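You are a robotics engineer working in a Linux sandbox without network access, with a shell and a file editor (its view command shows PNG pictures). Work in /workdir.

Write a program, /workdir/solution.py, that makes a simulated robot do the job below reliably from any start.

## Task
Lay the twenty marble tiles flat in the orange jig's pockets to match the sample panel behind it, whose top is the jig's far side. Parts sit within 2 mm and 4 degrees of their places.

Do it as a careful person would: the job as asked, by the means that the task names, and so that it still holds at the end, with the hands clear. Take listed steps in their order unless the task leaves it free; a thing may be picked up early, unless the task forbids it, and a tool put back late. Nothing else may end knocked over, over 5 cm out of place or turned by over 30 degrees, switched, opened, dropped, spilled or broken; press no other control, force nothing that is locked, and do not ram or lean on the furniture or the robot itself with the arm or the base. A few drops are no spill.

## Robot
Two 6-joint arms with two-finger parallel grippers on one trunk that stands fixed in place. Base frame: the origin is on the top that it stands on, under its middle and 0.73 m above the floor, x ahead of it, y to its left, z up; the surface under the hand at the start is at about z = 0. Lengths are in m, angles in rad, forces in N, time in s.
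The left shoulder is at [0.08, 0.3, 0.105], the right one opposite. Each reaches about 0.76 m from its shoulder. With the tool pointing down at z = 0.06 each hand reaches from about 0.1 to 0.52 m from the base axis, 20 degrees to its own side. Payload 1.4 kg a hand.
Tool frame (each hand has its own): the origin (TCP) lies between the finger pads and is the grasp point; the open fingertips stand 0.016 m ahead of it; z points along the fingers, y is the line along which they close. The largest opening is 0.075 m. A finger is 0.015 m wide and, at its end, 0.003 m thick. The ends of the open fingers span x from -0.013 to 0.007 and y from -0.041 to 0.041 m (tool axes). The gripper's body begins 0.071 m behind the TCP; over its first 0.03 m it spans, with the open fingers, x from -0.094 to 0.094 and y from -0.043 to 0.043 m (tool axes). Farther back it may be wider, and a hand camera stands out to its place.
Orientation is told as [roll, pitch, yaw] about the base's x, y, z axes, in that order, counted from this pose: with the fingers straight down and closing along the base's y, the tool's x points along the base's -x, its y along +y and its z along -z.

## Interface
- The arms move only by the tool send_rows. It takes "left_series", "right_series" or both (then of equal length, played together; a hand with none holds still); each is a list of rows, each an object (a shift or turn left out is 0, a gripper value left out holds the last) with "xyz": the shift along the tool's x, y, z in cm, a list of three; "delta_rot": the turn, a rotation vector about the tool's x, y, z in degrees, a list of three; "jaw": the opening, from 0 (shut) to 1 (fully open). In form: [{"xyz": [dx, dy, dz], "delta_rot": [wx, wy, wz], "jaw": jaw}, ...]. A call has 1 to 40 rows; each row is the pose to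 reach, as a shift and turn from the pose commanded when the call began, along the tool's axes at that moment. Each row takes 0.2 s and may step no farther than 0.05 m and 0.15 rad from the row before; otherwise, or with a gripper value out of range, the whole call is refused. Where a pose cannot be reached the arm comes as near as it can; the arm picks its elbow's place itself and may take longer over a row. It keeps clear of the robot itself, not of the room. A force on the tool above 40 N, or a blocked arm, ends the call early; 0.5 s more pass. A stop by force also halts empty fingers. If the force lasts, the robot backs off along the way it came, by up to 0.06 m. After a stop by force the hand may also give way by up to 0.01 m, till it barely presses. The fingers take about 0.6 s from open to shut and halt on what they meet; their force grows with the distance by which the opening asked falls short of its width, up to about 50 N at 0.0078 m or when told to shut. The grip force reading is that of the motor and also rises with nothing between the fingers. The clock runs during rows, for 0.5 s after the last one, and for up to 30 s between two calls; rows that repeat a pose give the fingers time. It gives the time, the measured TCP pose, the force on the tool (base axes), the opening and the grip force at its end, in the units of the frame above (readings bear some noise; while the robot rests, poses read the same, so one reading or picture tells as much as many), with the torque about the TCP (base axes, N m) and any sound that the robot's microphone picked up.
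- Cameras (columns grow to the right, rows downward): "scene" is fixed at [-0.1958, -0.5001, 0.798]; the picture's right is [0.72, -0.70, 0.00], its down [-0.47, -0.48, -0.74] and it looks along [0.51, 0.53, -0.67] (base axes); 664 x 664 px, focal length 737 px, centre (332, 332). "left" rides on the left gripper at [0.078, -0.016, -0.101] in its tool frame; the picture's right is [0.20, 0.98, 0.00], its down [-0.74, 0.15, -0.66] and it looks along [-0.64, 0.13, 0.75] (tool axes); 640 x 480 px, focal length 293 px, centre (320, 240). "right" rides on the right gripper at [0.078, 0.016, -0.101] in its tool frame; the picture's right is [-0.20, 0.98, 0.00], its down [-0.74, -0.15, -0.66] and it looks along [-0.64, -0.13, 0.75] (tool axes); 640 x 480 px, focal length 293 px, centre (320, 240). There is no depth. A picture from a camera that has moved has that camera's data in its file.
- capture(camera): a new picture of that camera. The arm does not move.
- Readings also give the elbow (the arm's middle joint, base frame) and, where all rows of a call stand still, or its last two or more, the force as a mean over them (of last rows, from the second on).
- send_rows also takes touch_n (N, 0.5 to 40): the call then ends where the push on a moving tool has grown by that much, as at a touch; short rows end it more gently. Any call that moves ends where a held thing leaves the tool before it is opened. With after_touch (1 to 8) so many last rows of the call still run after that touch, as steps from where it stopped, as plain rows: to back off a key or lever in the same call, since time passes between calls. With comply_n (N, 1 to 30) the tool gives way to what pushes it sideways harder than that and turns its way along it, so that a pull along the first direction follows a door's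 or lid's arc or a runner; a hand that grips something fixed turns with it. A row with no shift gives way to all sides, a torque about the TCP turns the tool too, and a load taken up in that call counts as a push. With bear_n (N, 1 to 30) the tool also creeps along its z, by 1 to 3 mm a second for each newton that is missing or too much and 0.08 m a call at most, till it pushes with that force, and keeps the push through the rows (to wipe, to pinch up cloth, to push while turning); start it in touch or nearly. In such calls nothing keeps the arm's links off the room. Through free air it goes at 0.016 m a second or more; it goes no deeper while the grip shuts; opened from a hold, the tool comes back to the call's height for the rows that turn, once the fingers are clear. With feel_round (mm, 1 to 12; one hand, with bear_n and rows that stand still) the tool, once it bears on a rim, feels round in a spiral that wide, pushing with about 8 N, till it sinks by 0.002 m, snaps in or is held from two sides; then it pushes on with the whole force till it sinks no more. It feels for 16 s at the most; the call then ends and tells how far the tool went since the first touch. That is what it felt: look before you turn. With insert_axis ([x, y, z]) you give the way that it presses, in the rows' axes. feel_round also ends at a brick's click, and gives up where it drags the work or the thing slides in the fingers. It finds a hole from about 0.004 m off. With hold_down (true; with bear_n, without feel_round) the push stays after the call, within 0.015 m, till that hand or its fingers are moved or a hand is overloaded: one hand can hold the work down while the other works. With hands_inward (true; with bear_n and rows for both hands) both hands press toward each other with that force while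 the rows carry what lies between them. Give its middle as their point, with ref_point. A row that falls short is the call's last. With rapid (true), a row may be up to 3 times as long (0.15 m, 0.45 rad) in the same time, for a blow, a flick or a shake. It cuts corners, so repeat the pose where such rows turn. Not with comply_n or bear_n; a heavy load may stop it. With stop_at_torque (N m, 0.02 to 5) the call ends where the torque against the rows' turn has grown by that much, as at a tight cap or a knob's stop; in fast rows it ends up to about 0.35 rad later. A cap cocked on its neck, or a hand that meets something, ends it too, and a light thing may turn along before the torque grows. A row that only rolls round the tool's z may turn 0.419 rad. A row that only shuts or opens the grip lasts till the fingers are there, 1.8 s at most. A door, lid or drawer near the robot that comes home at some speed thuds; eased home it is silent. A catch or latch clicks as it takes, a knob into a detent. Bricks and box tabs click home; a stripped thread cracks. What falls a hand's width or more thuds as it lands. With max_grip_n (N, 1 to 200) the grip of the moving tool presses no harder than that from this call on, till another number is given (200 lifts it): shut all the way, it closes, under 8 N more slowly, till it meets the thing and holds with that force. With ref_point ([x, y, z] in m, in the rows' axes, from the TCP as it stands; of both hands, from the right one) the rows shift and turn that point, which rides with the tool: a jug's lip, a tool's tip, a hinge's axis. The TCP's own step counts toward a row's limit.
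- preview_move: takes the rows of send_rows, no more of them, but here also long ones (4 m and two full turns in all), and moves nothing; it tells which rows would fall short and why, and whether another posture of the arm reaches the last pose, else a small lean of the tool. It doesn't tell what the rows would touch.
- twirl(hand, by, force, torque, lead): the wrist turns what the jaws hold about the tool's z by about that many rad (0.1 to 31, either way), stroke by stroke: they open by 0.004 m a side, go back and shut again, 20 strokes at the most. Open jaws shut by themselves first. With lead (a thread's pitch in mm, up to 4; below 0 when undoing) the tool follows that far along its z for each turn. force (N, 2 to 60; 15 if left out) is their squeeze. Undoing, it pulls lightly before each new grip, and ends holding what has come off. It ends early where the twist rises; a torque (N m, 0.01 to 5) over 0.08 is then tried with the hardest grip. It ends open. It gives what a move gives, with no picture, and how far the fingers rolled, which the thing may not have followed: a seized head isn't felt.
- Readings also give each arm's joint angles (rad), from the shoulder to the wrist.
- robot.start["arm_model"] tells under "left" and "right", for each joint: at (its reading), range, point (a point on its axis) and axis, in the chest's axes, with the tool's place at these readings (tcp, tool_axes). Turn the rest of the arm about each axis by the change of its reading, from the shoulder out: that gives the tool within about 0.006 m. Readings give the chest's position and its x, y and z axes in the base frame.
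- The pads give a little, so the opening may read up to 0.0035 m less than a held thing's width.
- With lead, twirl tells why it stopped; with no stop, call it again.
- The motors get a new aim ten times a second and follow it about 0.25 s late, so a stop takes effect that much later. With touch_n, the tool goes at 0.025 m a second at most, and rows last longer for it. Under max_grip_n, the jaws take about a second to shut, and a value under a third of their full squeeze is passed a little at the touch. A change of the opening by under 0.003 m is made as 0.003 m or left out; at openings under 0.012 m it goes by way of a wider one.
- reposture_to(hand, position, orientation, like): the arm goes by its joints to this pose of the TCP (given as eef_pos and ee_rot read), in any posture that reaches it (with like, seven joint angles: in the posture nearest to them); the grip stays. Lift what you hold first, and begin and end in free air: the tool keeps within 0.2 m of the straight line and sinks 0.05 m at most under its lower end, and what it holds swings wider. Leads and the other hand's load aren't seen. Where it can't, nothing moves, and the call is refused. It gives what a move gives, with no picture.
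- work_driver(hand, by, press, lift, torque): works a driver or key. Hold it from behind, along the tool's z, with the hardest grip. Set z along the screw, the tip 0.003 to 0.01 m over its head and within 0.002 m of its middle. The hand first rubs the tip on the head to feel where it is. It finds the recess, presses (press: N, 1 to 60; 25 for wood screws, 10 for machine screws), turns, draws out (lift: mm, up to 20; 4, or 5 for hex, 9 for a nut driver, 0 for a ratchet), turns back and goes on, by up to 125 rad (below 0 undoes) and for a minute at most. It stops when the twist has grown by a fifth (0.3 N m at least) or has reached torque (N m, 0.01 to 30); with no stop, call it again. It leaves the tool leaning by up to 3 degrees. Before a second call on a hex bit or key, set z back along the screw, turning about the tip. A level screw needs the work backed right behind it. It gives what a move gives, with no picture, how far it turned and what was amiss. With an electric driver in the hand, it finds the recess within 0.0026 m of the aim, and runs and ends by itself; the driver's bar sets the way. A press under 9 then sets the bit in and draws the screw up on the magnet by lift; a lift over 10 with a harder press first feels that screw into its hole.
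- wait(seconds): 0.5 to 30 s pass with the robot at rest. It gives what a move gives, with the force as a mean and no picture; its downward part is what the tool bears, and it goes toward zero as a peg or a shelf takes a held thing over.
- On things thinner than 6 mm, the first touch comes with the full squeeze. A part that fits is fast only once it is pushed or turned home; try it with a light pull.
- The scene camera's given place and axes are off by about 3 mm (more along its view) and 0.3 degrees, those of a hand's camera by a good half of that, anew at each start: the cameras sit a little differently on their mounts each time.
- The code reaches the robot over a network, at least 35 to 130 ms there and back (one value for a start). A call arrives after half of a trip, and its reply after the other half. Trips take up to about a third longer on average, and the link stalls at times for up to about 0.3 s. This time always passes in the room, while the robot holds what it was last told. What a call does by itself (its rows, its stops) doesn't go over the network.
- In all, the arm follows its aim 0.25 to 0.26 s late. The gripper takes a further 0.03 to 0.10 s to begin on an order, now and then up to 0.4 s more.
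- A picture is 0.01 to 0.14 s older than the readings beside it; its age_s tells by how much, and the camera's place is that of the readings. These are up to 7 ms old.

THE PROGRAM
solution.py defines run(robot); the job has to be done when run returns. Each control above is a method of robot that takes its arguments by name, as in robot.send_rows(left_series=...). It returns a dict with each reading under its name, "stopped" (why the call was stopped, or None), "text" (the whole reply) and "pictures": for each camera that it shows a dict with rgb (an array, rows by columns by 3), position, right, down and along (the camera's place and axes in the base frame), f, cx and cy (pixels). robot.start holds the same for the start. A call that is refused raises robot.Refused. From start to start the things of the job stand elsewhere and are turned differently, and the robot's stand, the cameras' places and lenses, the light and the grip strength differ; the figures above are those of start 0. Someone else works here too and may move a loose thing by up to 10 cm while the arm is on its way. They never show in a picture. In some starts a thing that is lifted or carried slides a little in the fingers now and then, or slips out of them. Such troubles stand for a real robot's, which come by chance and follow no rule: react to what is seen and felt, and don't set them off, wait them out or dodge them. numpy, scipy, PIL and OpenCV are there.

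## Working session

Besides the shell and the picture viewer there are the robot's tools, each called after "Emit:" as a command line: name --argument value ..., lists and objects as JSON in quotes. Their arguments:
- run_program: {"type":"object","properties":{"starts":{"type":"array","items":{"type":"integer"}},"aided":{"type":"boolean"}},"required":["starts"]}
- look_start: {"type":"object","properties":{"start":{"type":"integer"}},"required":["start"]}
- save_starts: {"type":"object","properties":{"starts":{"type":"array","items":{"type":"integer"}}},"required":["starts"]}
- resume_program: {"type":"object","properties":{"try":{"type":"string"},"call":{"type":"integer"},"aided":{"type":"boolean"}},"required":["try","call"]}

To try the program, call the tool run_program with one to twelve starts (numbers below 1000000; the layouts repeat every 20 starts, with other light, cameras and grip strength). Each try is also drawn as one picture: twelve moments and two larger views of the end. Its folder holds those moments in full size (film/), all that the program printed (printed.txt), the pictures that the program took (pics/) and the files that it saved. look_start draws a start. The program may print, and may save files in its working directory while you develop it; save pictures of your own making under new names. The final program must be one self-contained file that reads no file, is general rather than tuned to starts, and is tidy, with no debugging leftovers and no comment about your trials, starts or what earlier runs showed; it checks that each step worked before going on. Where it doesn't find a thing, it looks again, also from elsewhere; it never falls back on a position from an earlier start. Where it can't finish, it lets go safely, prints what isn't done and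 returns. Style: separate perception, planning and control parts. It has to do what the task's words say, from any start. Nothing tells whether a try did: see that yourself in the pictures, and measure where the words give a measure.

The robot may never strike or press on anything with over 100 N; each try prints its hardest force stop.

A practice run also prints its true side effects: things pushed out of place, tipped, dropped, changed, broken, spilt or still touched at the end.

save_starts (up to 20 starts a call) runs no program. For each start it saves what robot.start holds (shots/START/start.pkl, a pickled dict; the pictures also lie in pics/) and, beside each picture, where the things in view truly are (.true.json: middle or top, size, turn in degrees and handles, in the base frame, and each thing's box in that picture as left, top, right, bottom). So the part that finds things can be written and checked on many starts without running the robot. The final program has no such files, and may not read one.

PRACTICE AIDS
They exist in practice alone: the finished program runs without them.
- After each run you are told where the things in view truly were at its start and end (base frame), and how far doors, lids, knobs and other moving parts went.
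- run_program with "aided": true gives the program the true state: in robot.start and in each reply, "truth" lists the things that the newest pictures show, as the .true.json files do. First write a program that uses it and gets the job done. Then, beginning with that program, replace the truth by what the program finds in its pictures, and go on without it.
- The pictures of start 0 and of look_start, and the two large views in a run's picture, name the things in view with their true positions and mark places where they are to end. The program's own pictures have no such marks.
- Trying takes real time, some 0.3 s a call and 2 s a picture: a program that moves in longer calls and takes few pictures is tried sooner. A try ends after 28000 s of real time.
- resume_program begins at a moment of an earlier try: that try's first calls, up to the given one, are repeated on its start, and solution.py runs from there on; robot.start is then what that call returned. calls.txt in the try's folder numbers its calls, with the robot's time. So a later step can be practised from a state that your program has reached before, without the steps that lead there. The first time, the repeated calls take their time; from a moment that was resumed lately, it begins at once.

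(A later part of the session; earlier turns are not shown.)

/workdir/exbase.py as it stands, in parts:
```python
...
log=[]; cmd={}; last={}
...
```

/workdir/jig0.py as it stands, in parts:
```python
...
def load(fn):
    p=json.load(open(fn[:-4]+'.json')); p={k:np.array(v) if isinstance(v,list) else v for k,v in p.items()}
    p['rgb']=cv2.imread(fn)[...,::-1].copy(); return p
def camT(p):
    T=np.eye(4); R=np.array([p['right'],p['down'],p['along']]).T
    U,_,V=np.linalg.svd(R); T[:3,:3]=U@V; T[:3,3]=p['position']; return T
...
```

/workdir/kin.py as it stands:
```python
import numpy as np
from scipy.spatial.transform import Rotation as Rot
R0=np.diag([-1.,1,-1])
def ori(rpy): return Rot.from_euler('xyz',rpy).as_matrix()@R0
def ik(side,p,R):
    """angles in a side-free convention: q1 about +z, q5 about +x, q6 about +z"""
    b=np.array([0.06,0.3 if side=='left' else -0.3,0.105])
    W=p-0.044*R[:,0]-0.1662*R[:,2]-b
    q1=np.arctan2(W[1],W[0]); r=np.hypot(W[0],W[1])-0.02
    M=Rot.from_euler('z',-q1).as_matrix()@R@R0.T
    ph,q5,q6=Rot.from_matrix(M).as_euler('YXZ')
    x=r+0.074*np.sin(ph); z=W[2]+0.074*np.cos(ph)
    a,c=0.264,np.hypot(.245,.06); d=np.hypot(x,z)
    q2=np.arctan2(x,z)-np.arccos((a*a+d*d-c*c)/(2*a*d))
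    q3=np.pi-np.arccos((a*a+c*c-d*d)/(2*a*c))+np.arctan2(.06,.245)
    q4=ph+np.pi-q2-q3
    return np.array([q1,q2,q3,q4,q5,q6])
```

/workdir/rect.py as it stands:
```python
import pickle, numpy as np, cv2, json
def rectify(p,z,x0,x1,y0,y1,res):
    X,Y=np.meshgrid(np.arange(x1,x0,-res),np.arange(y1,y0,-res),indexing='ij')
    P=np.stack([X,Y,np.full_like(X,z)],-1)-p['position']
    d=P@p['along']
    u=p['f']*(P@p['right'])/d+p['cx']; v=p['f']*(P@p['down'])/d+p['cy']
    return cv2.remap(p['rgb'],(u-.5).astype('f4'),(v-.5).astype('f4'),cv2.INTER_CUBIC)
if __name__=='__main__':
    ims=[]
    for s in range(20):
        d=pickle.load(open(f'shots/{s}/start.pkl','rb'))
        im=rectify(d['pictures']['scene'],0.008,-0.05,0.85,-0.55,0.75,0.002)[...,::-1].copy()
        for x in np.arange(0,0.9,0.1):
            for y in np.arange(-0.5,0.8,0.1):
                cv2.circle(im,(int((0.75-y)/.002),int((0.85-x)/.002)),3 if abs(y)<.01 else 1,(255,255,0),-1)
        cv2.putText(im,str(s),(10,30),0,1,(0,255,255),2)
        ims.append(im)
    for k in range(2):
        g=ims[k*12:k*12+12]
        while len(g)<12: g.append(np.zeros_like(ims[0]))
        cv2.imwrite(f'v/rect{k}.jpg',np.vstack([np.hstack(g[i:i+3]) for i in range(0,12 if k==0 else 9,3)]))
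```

View /workdir/v/a.png

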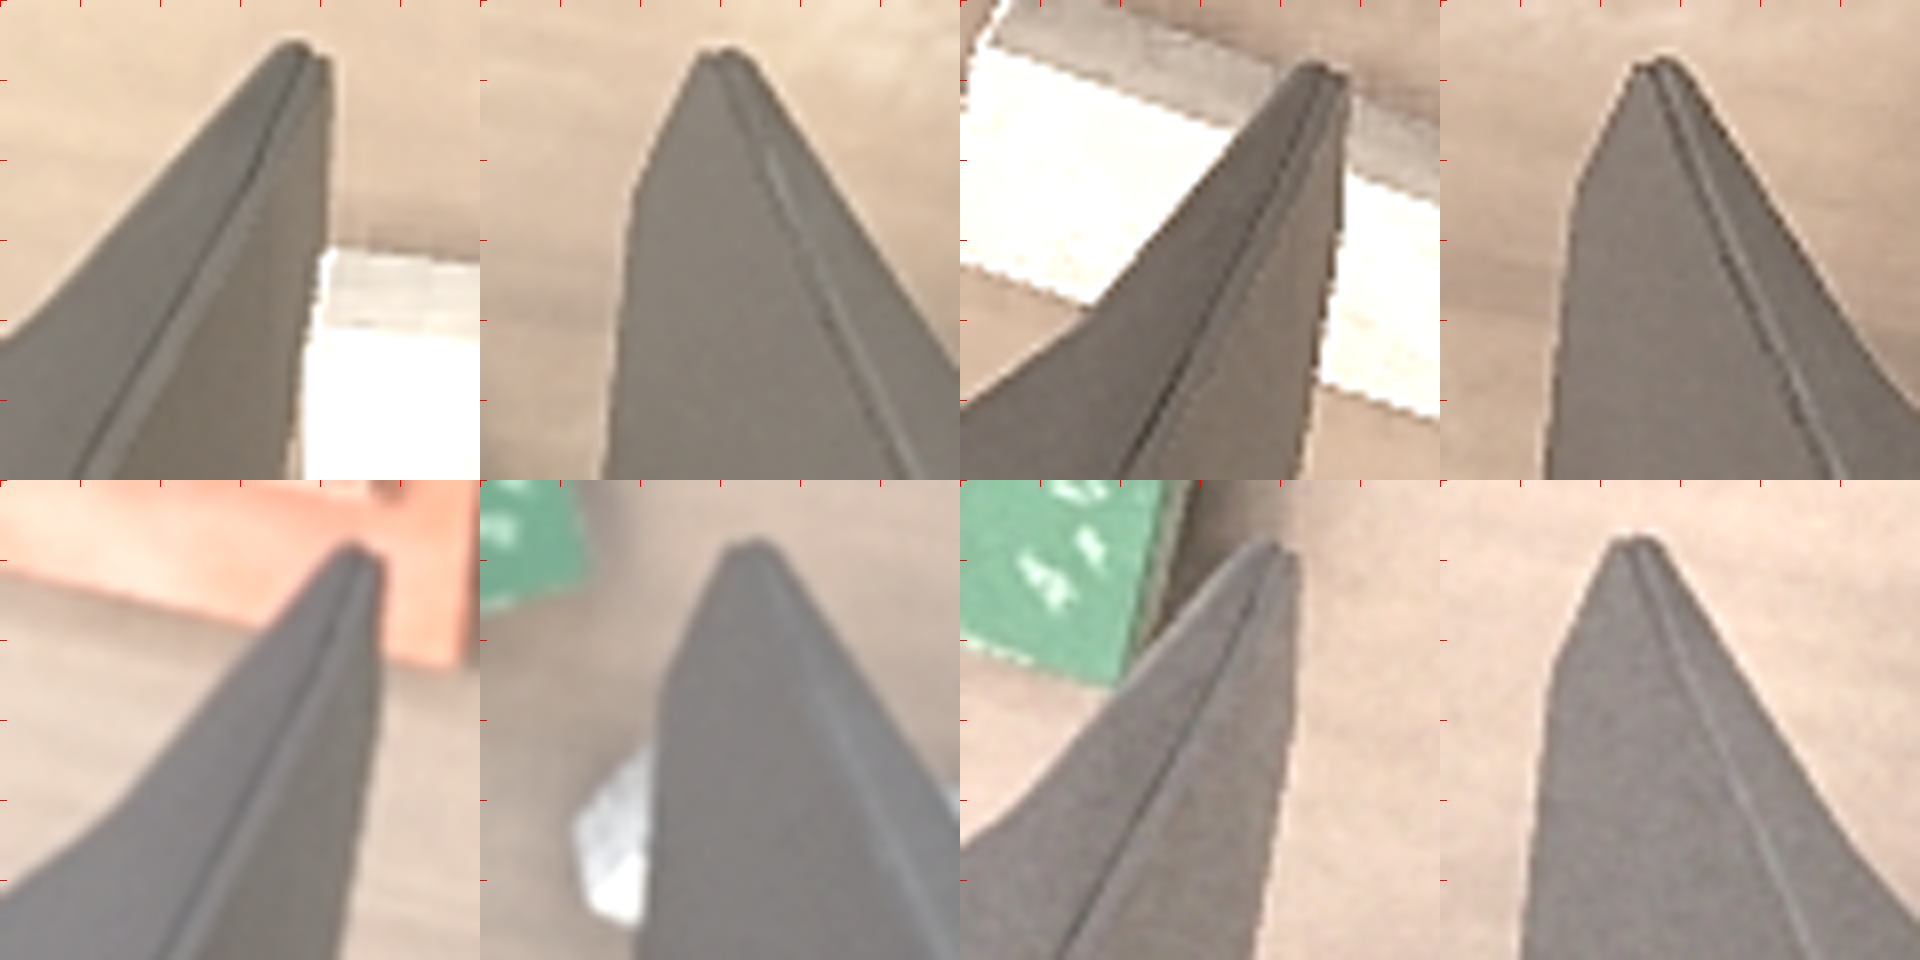

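View /workdir/v/b.png

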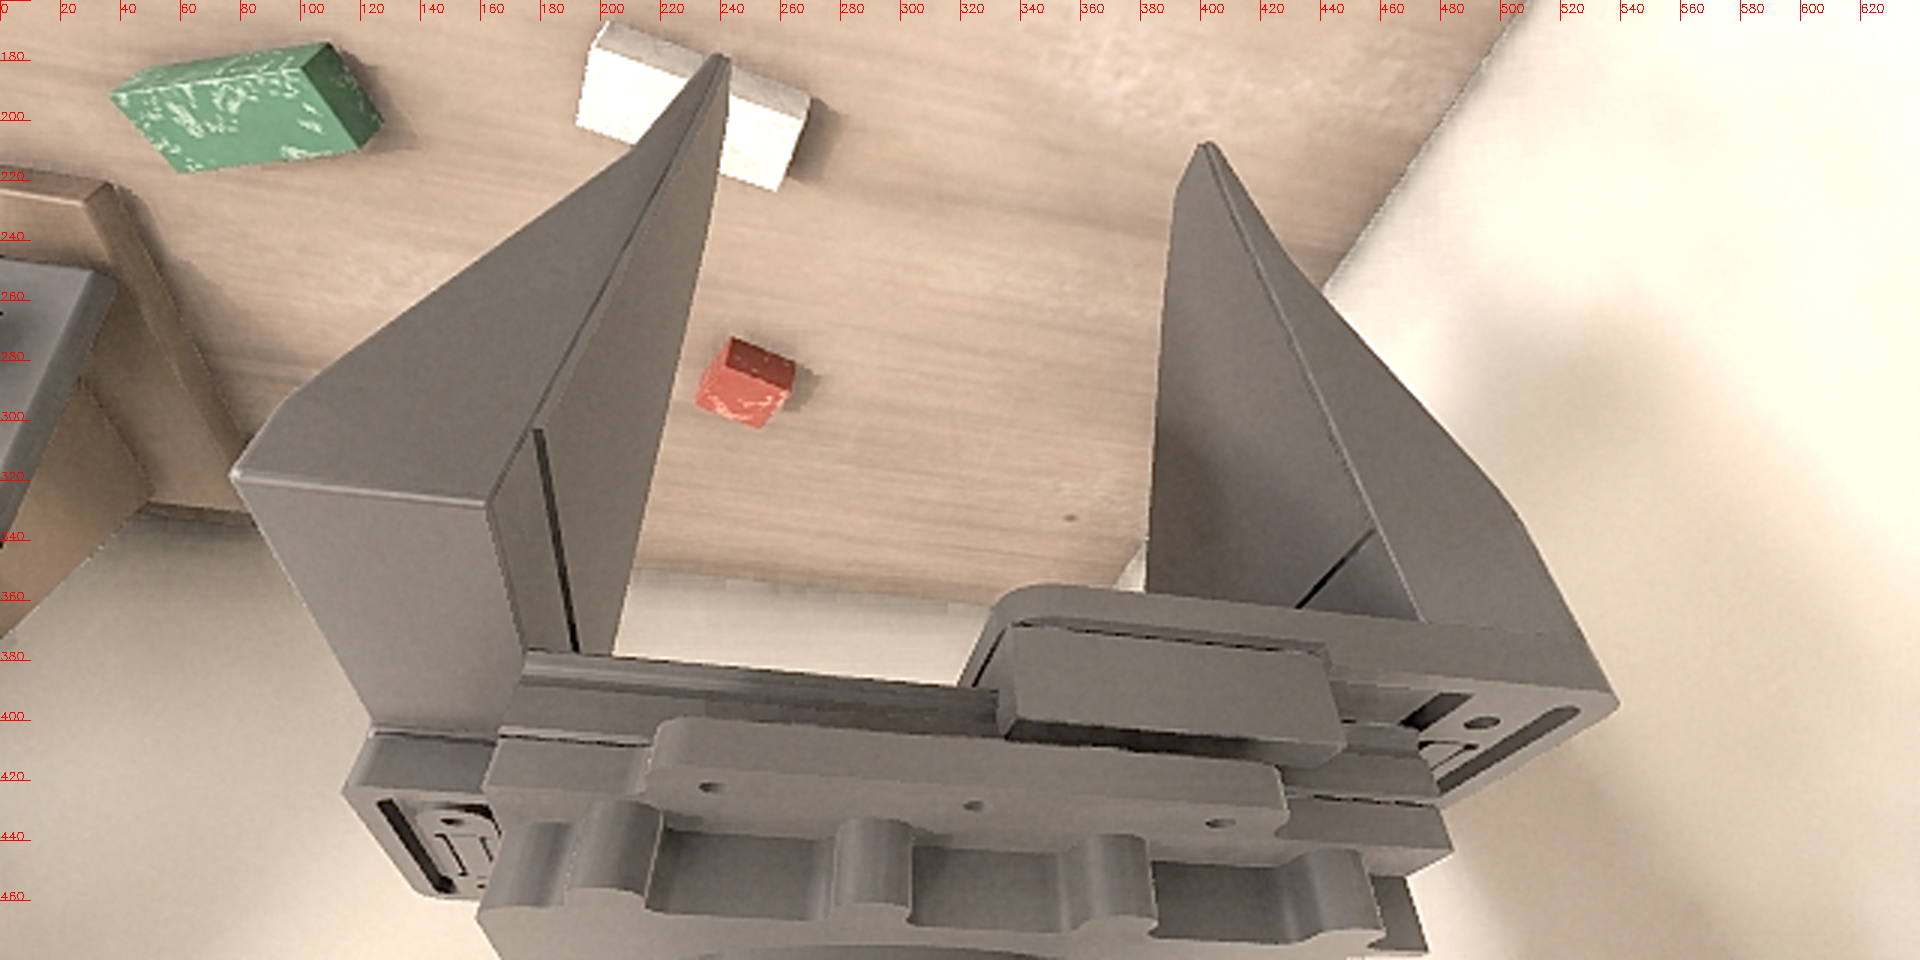

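```bash
cd /workdir; cat > tips.py <<'E'
import pickle, numpy as np, cv2
from kin import *
from scipy.ndimage import map_coordinates
from scipy.optimize import least_squares
np.set_printoptions(precision=2,suppress=True,linewidth=200)
def mount(d,S):
    p=d['pictures'][S]; R=ori(d[S+'_ee_rot']); 
    T=np.eye(4); T[:3,:3]=R.T@np.array([p['right'],p['down'],p['along']]).T; T[:3,3]=R.T@(p['position']-d[S+'_eef_pos']); return T
if __name__=='__main__':
  for S in('left','right'):
    M=[]
    for s in range(20):
        d=pickle.load(open(f'shots/{s}/start.pkl','rb')); T=mount(d,S); M.append(T)
        print(S,s,T[:3,3]*1000,np.degrees(Rot.from_matrix(T[:3,:3]@M[0][:3,:3].T).as_rotvec()),d[S+'_gripper_width'])
    print(np.mean(M,0).round(5).tolist())
  # triangulate
  d=pickle.load(open('shots/14/start.pkl','rb')); T=mount(d,'left')
  def pr(P):
      Q=(P-T[:3,3])@T[:3,:3]; return 292.7*Q[:2]/Q[2]+[320,240]
  for L,R in [((243.5,179.3),(399,207.7)),((242.8,193),(392,223)),((238,177.7),(404,207.5)),((210,210),(428,248)),((97,291),(508,335)),((179,303),(458,336))]:
      r=least_squares(lambda P:np.r_[pr(P*[1,-1,1])-L,pr(P)-R],[0,.04,0]); print(r.x*1000,r.fun)
E
python3 tips.py
```

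```text
left 0 [  77.61  -16.1  -100.38] [-0.  0. -0.] 0.075
left 1 [  77.43  -16.2  -100.06] [-0.04 -0.02  0.09] 0.075
left 2 [  77.9   -15.85 -100.16] [ 0.04 -0.01 -0.1 ] 0.075
left 3 [ 77.33 -16.2  -99.91] [-0.15 -0.02 -0.08] 0.075
left 4 [  77.31  -16.1  -100.02] [-0.09 -0.01  0.07] 0.0749
left 5 [  77.79  -16.25 -100.34] [-0.08  0.07 -0.05] 0.0752
left 6 [  77.6   -16.05 -100.19] [-0.11  0.06 -0.02] 0.075
left 7 [ 77.53 -16.12 -99.71] [-0.03 -0.11  0.  ] 0.0751
left 8 [  77.75  -15.75 -100.14] [-0.05  0.03 -0.06] 0.0749
left 9 [ 77.62 -16.1  -99.89] [ 0.01 -0.01  0.02] 0.075
left 10 [  77.37  -16.69 -100.08] [0.02 0.01 0.01] 0.075
left 11 [  77.43  -15.74 -100.16] [-0.07  0.09  0.06] 0.075
left 12 [  77.23  -16.4  -100.33] [0.12 0.05 0.08] 0.075
left 13 [  77.42  -15.7  -100.1 ] [-0.01 -0.03  0.14] 0.0751
left 14 [  77.83  -16.2  -100.01] [ 0.04 -0.03 -0.  ] 0.075
left 15 [  77.4   -15.88 -100.2 ] [ 0.01 -0.02  0.09] 0.0749
left 16 [ 77.54 -15.95 -99.81] [-0.09 -0.05  0.01] 0.0749
left 17 [ 77.53 -16.4  -99.63] [-0.05 -0.15 -0.07] 0.075
left 18 [  77.51  -16.   -100.01] [-0.03 -0.07  0.08] 0.075
left 19 [  77.91  -15.8  -100.04] [ 0.03 -0.04  0.01] 0.0749
[[0.20311, -0.73875, -0.64265, 0.07755], [0.97915, 0.15325, 0.13329, -0.01607], [2e-05, -0.65633, 0.75449, -0.10006], [0.0, 0.0, 0.0, 1.0]]
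right 0 [  78.03   16.45 -100.74] [ 0.  0. -0.] 0.075
right 1 [  77.32   15.45 -100.4 ] [ 0.02 -0.08  0.09] 0.075
right 2 [  76.87   15.73 -100.61] [ 0.05 -0.03 -0.01] 0.075
right 3 [  77.68   15.68 -100.53] [-0.02 -0.07 -0.04] 0.075
right 4 [  77.61   15.55 -100.41] [-0.04 -0.03  0.11] 0.0749
right 5 [  77.32   16.65 -100.79] [-0.1   0.13 -0.04] 0.0752
right 6 [  77.36   15.4  -100.53] [-0.1  -0.01 -0.07] 0.075
right 7 [  77.96   15.53 -100.16] [-0.02 -0.08  0.06] 0.0751
right 8 [  77.74   16.3  -100.38] [-0.05  0.   -0.09] 0.0749
right 9 [  78.01   16.55 -100.36] [-0.07  0.04  0.12] 0.075
right 10 [  78.07   15.53 -100.73] [-0.02  0.06 -0.  ] 0.075
right 11 [  77.22   15.63 -100.7 ] [-0.07  0.09  0.07] 0.075
right 12 [  78.19   15.65 -100.34] [ 0.03 -0.03  0.01] 0.075
right 13 [  77.88   15.25 -100.36] [-0.05 -0.05  0.07] 0.0751
right 14 [  77.62   16.95 -100.6 ] [ 0.02  0.06 -0.01] 0.075
right 15 [  77.5    15.52 -100.57] [ 0.01 -0.07  0.06] 0.0749
right 16 [  77.17   15.35 -100.15] [-0.07  0.03 -0.1 ] 0.0749
right 17 [  78.54   15.86 -100.49] [-0.08 -0.17 -0.04] 0.075
right 18 [  77.25   16.2  -100.53] [-0.09 -0.18  0.04] 0.075
right 19 [  77.06   16.1  -100.4 ] [ 0.05 -0.07  0.02] 0.0749
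[[-0.20286, -0.73844, -0.64311, 0.07762], [0.97922, -0.15299, -0.13319, 0.01587], [-5e-05, -0.65676, 0.75412, -0.10049], [0.0, 0.0, 0.0, 1.0]]
[ 8.23 36.09 13.91] [-0.05  0.26  0.05 -0.28]
[-0.8  36.49 15.25] [-0.35  2.03  0.37 -2.18]
[ 8.53 38.49 14.14] [-0.    0.01  0.   -0.01]
[  7.98  43.33 -11.6 ] [-0.19  1.19  0.21 -1.32]
[  2.25  64.46 -46.92] [ 0.35 -2.84 -0.42  3.43]
[  9.76  39.36 -53.58] [ 0.04 -0.29 -0.04  0.33]
```

```bash
cd /workdir; cat > colst.py <<'E'
import pickle, numpy as np, cv2, json
from jig0 import camT, proj
from rect import rectify
img=np.full((1000,1900,3),255,np.uint8)
col={'white':(120,120,120),'green':(0,160,0),'red':(0,0,220),'yellow':(0,200,230),'table':(40,80,120),'jig':(0,120,255)}
def plot(n,c,ref):
    l=np.log(c+4.)-np.log(ref+4.)
    a=l[0]-l[1]; b=l[1]-l[2]; L=l.mean()
    cv2.circle(img,(int(450+a*380),int(750-b*380)),2,col[n],-1)
    cv2.circle(img,(int(1400+(a+b)*900),int(550-L*500)),2,col[n],-1)
rng=np.random.default_rng(0)
for s in range(20):
    d=pickle.load(open(f'shots/{s}/start.pkl','rb')); p=d['pictures']['scene']; T=camT(p)
    im=cv2.blur(p['rgb'],(3,3)).astype(float)
    R=rectify(p,0,0.1,0.55,-0.25,0.4,0.004).reshape(-1,3).astype(float); R=R[R.sum(1)>0]
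    l=np.log(R+4); m=(abs(l[:,0]-l[:,1]-.2)<.15)&(abs(l[:,1]-l[:,2]-.15)<.2)
    ref=np.median(R[m],0); print(s,ref,(np.log(ref[0]/ref[1])).round(2),np.log(ref[1]/ref[2]).round(2))
    for c in R[m][rng.integers(m.sum(),size=40)]: plot('table',c,ref)
    m=(l[:,0]-l[:,1]>.45)&(l[:,1]-l[:,2]<.6)
    for c in R[m][rng.integers(m.sum(),size=40)]: plot('jig',c,ref)
    for t in json.load(open(f'shots/{s}/pics/000_scene.true.json'))['things']:
        b=t['box']; u,v=int((b[0]+b[2])/2),int((b[1]+b[3])/2)-2
        plot(t['name'].split()[0],im[v,u],ref)
for k in range(-10,20):
    cv2.line(img,(450+k*38,745),(450+k*38,755),(0,0,0)); cv2.line(img,(445,750-k*38),(455,750-k*38),(0,0,0))
    cv2.line(img,(1400+k*90,545),(1400+k*90,555),(0,0,0)); cv2.line(img,(1395,550-k*50),(1405,550-k*50),(0,0,0))
cv2.imwrite('v/a.png',img)
E
python3 colst.py
```

```text
0 [95. 77. 66.] 0.21 0.15
1 [94. 78. 67.] 0.19 0.15
2 [107.  88.  75.] 0.2 0.16Traceback (most recent call last):
  File "/workdir/colst.py", line 22, in <module>
    b=t['box']; u,v=int((b[0]+b[2])/2),int((b[1]+b[3])/2)-2
      ~^^^^^^^
KeyError: 'box'
```

View /workdir/v/a.png

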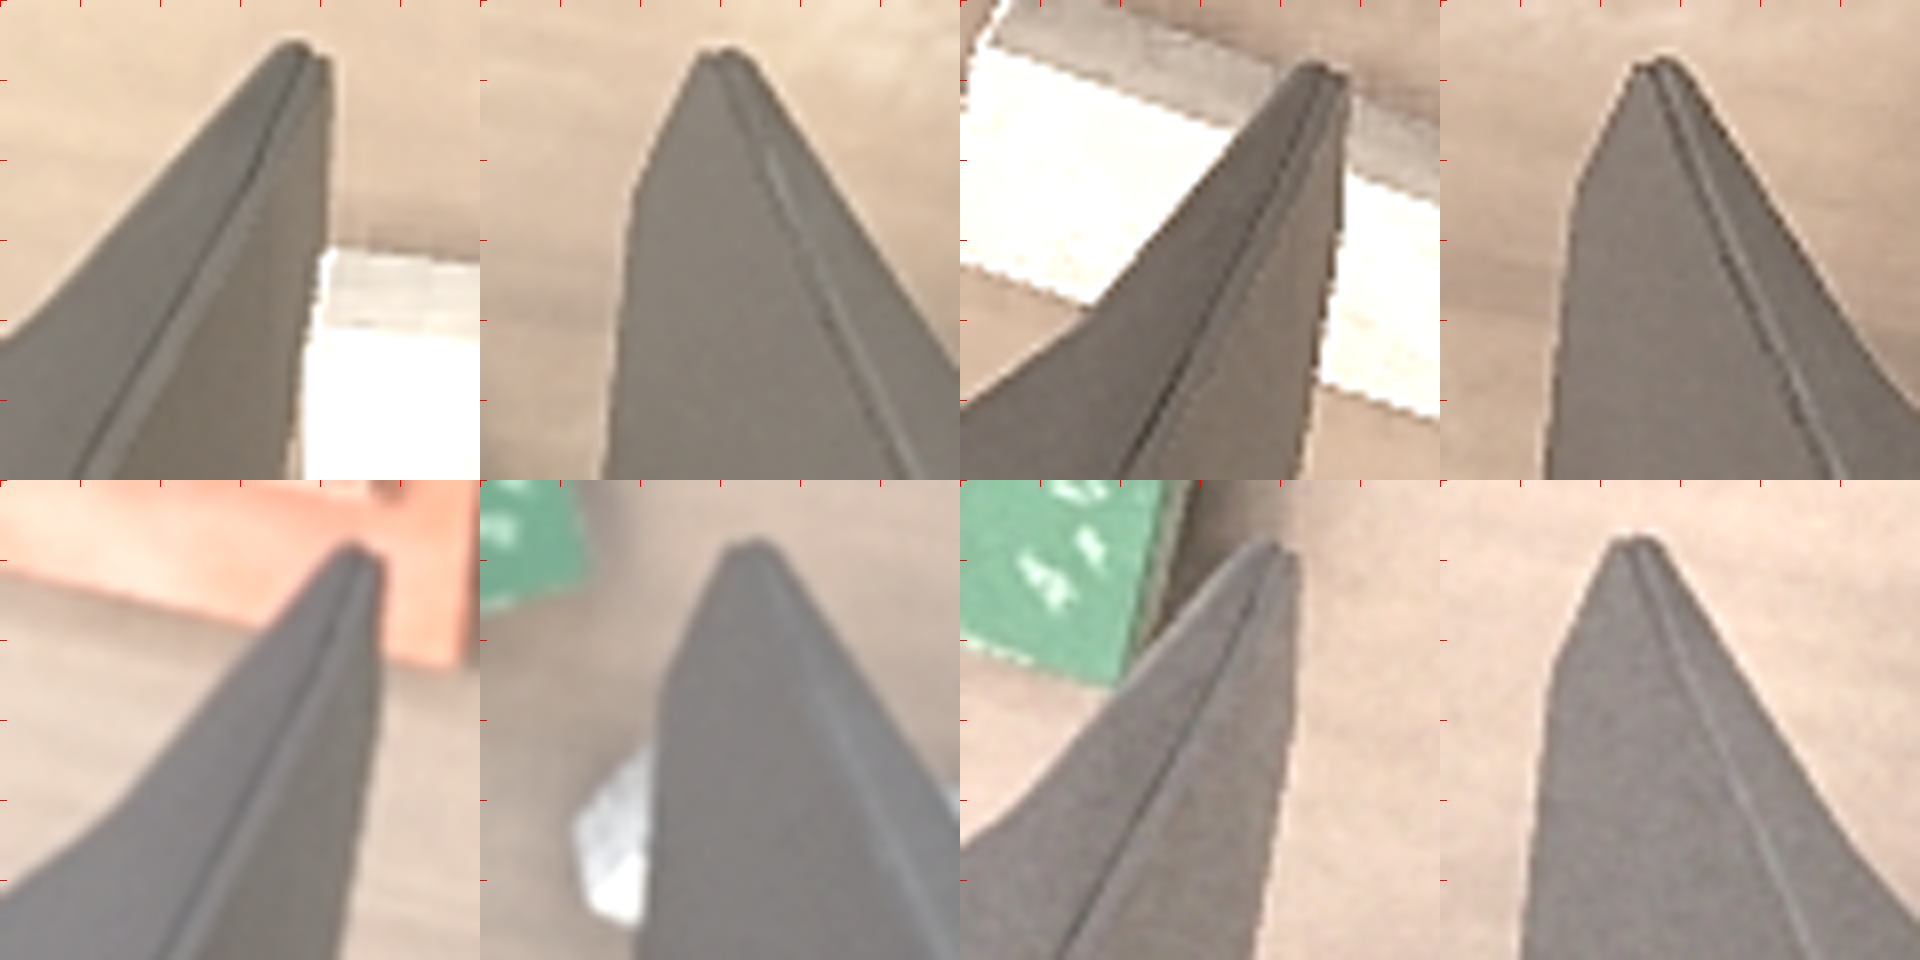

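```bash
cd /workdir; sed -i "s/        b=t\['box'\]; /        if 'box' not in t: continue\n        b=t['box']; /" colst.py; python3 colst.py | tr '\n' ';'
```

```text
0 [95. 77. 66.] 0.21 0.15;1 [94. 78. 67.] 0.19 0.15;2 [107.  88.  75.] 0.2 0.16;3 [106.  84.  67.] 0.23 0.23;4 [111.  92.  81.] 0.19 0.13;5 [112.  94.  81.] 0.18 0.15;6 [87. 72. 60.] 0.19 0.18;7 [103.  85.  75.] 0.19 0.13;8 [101.  80.  63.] 0.23 0.24;9 [89. 73. 62.] 0.2 0.16;10 [119.  98.  88.] 0.19 0.11;11 [114.  93.  80.] 0.2 0.15;12 [101.  81.  69.] 0.22 0.16;13 [92. 78. 74.] 0.17 0.05;14 [120.  97.  81.] 0.21 0.18;15 [79. 70. 66.] 0.12 0.06;16 [122.  97.  83.] 0.23 0.16;17 [128. 109.  94.] 0.16 0.15;18 [82. 70. 63.] 0.16 0.11;19 [102.  90.  82.] 0.13 0.09;
```

View /workdir/v/a.png

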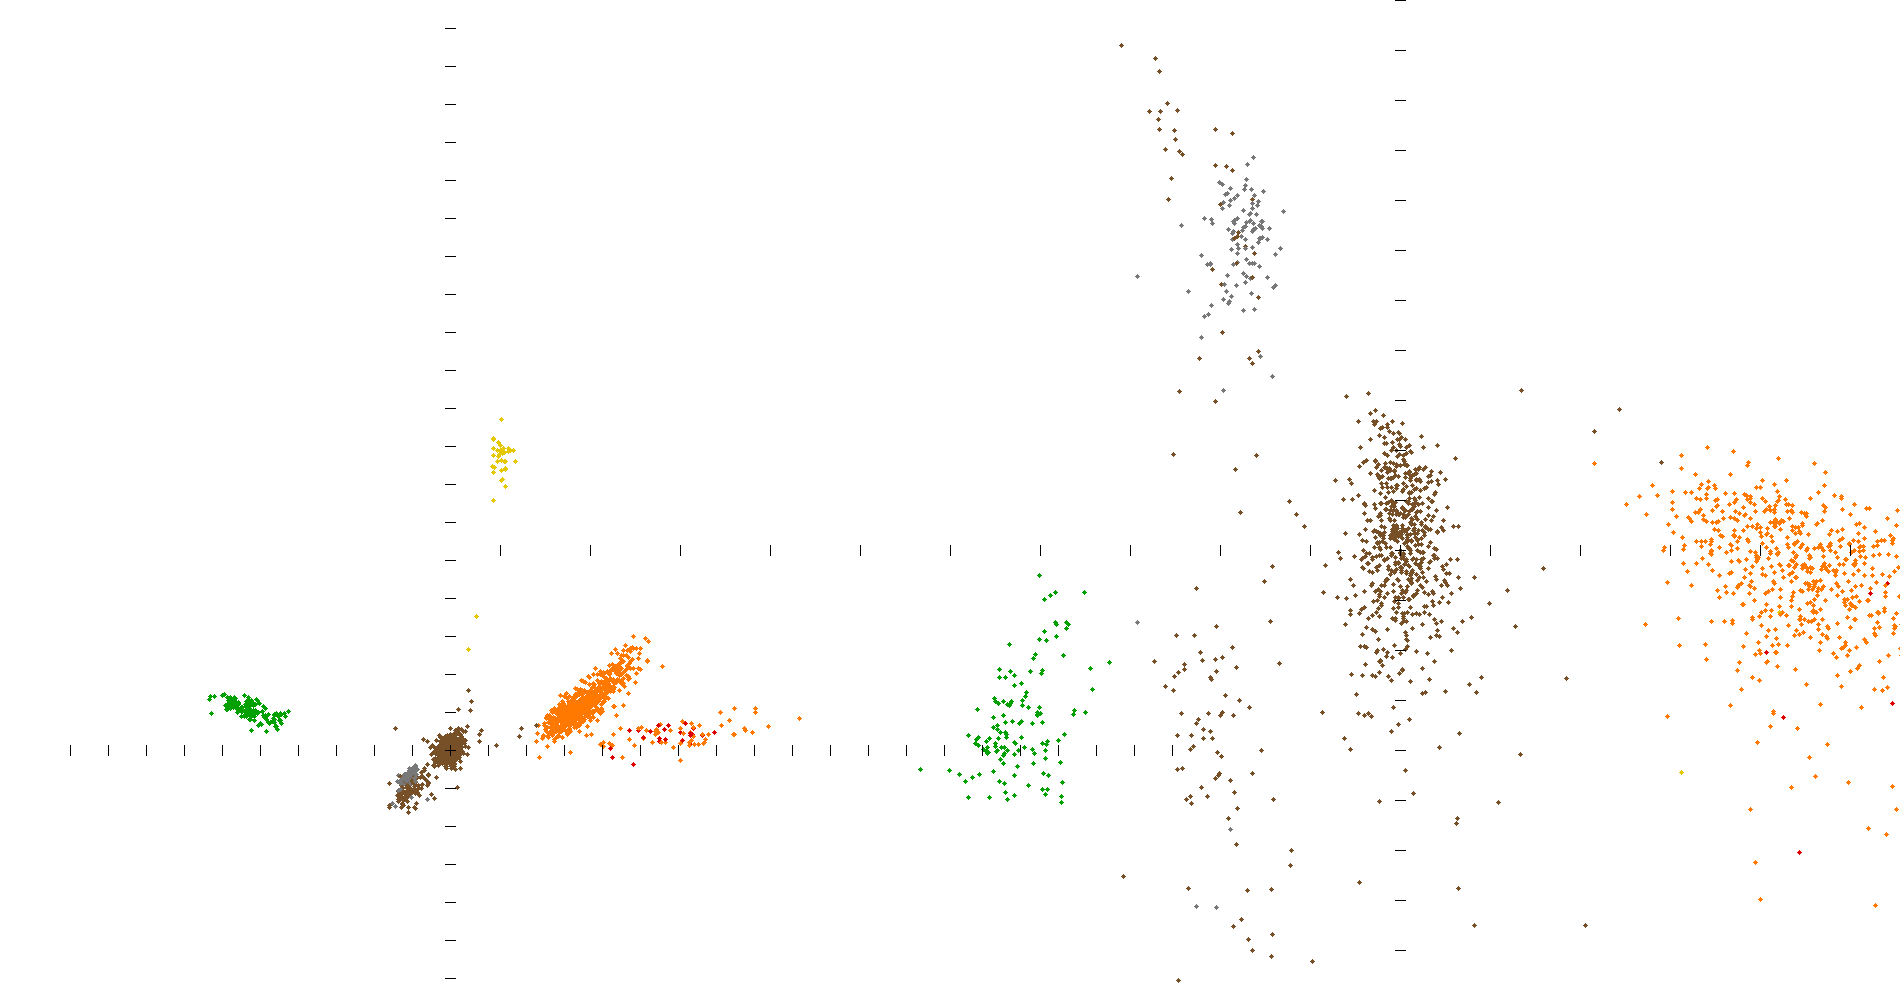

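```bash
cd /workdir; cat > tips2.py <<'E'
import pickle, numpy as np, cv2
from kin import *
from tips import mount
from jig0 import load
from scipy.ndimage import map_coordinates
from scipy.optimize import least_squares
np.set_printoptions(precision=2,suppress=True,linewidth=200)
def nominal(S):
    s=1 if S=='left' else -1
    T=np.eye(4); R=np.array([[0.2030*s,-0.7386,-0.6429],[0.9792,0.1531*s,0.1332*s],[0,-0.6565,0.7543]])
    U,_,V=np.linalg.svd(R); T[:3,:3]=U@V; T[:3,3]=[0.0776,-0.016*s,-0.1003]; return T
data=[]
for S in('left','right'):
    for s in range(20):
        d=pickle.load(open(f'shots/{s}/start.pkl','rb')); data.append((S,len(data),0.075,d['pictures'][S]['rgb']))
for n,w in(('015',.075),('018',.0267),('021',0.)):
    data.append(('left',17,w,load(f'runs/003_start17/pics/{n}_left.png')['rgb']))
data.append(('left',17,.075,load(f'runs/003_start17/pics/013_left.png')['rgb']))
# outline: kink, outer tip, inner near tip, inner far tip, inner far edge
V=np.array([[.008,.007,-.0116],[.0082,.0025,.0145],[.0080,-.001,.0139],[-.0008,-.001,.0152],[-.028,-.001,-.02]])
X=np.zeros((40,6))
def pr(S,x,P):
    T=nominal(S); R=Rot.from_rotvec(x[3:]).as_matrix()@T[:3,:3]; Q=(P-T[:3,3]-x[:3])@R
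    return 292.7*Q[:,:2]/Q[:,2:]+[319.5,239.5]
E=np.array([0]*10+[1]*2+[2]*4+[3]*10); t=np.r_[np.linspace(.15,.9,10),.3,.7,np.linspace(.25,.8,4),np.linspace(.1,.9,10)]
def pts(V,w,sg):
    W=(V+[0,w/2,0])*[1,sg,1]; return W[E]+(W[E+1]-W[E])*t[:,None],W[E+1]-W[E]
def unpack(z):
    v=z[:15].reshape(5,3)*1e-3; return v,z[15:].reshape(40,6)*1e-3
V0=V.copy()
for rad in (6,4,3,2,1.5):
    obs=[]
    for S,k,w,rgb in data:
        g=cv2.GaussianBlur(rgb.astype('f4'),(0,0),.6).mean(2)
        for sg in(1,-1):
            P,D=pts(V,w,sg); a=pr(S,X[k],P); d=pr(S,X[k],P+D*.01)-a; d/=np.linalg.norm(d,axis=1)[:,None]; n=np.c_[-d[:,1],d[:,0]]*sg
            s=np.arange(-rad-.5,rad+.51,.25)
            G=a[:,None,None]+n[:,None,None]*s[None,:,None,None]+d[:,None,None]*np.arange(-1,2)[None,None,:,None]
            p=map_coordinates(g,[G[...,1],G[...,0]],order=3).mean(2); gr=p[:,4:]-p[:,:-4]
            j=gr.argmax(1); ok=(gr.max(1)>8)&(j>0)&(j<gr.shape[1]-1); j=np.clip(j,1,gr.shape[1]-2); i=np.arange(len(j))
            off=s[2:-2][j]+.25*(gr[i,j-1]-gr[i,j+1])/(2*(gr[i,j-1]-2*gr[i,j]+gr[i,j+1])-1e-9)
            if w==0: ok&=E<1
            obs.append((S,k,w,sg,ok,a+n*off[:,None],n))
    def f(z):
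        v,x=unpack(z); r=[]
        for S,k,w,sg,ok,m,n in obs: r.append(((pr(S,x[k],pts(v,w,sg)[0])-m)*n).sum(1)[ok]/.3*(1 if w==.075 else 2))
        r=np.concatenate(r); r=np.sign(r)*np.sqrt(4*np.log1p(r*r/4))
        return np.r_[r,(x/[.001,.001,.0012,.002,.002,.002]).ravel(),((v-V0)/.01).ravel(),(v[2,1]-v[3,1])/1e-4,(v[4,1]-v[3,1])/3e-4]
    r=least_squares(f,np.r_[V.ravel(),X.ravel()]*1e3,max_nfev=6); V,X=unpack(r.x)
    print(rad,np.median(abs(r.fun))*.3,sum(o[4].sum() for o in obs)); print(V*1000)
print(X[:20].mean(0)*1000,X[20:].mean(0)*1000,X.std(0)*1000); print(X[17]*1000)
E
time python3 tips2.py
```

```text
6 0.15400781276244366 1892
[[  7.52   8.   -18.8 ]
 [  7.64   2.17  13.44]
 [  6.59  -0.1   14.3 ]
 [ -3.81  -0.31  14.5 ]
 [-33.87   0.31 -20.96]]
4 0.12198479882314703 1984
[[  6.7    9.3  -22.08]
 [  6.58   2.54  15.48]
 [  5.78   0.06  15.47]
 [ -5.56  -0.13  15.03]
 [-23.55   0.69  -5.55]]
3 0.1292616829853838 2032
[[  7.06   9.1  -21.62]
 [  6.5    2.52  15.67]
 [  5.78   0.02  15.39]
 [ -5.01  -0.02  15.13]
 [-23.89   0.23  -6.42]]
2 0.11730720608817238 2016
[[  6.55   4.88   2.71]
 [  6.47   2.56  15.76]
 [  5.77   0.03  15.38]
 [ -4.97   0.01  15.28]
 [-35.8    0.44 -19.78]]
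1.5 0.08643172734006452 1965
[[  6.79  13.3  -44.11]
 [  6.57   2.56  15.61]
 [  5.68   0.08  15.52]
 [ -5.83  -0.02  15.22]
 [-21.48   0.68  -3.88]]
[-0.32  0.02 -0.04 -0.96 -0.13  0.59] [ 0.32  0.33  0.05 -1.01  0.14 -0.2 ] [1.79 1.08 2.   1.39 0.76 1.41]
[ 0.61  0.51  0.07 -0.18 -0.39  3.11]
real	0m31.026s
user	0m36.432s
sys	0m0.208s
```

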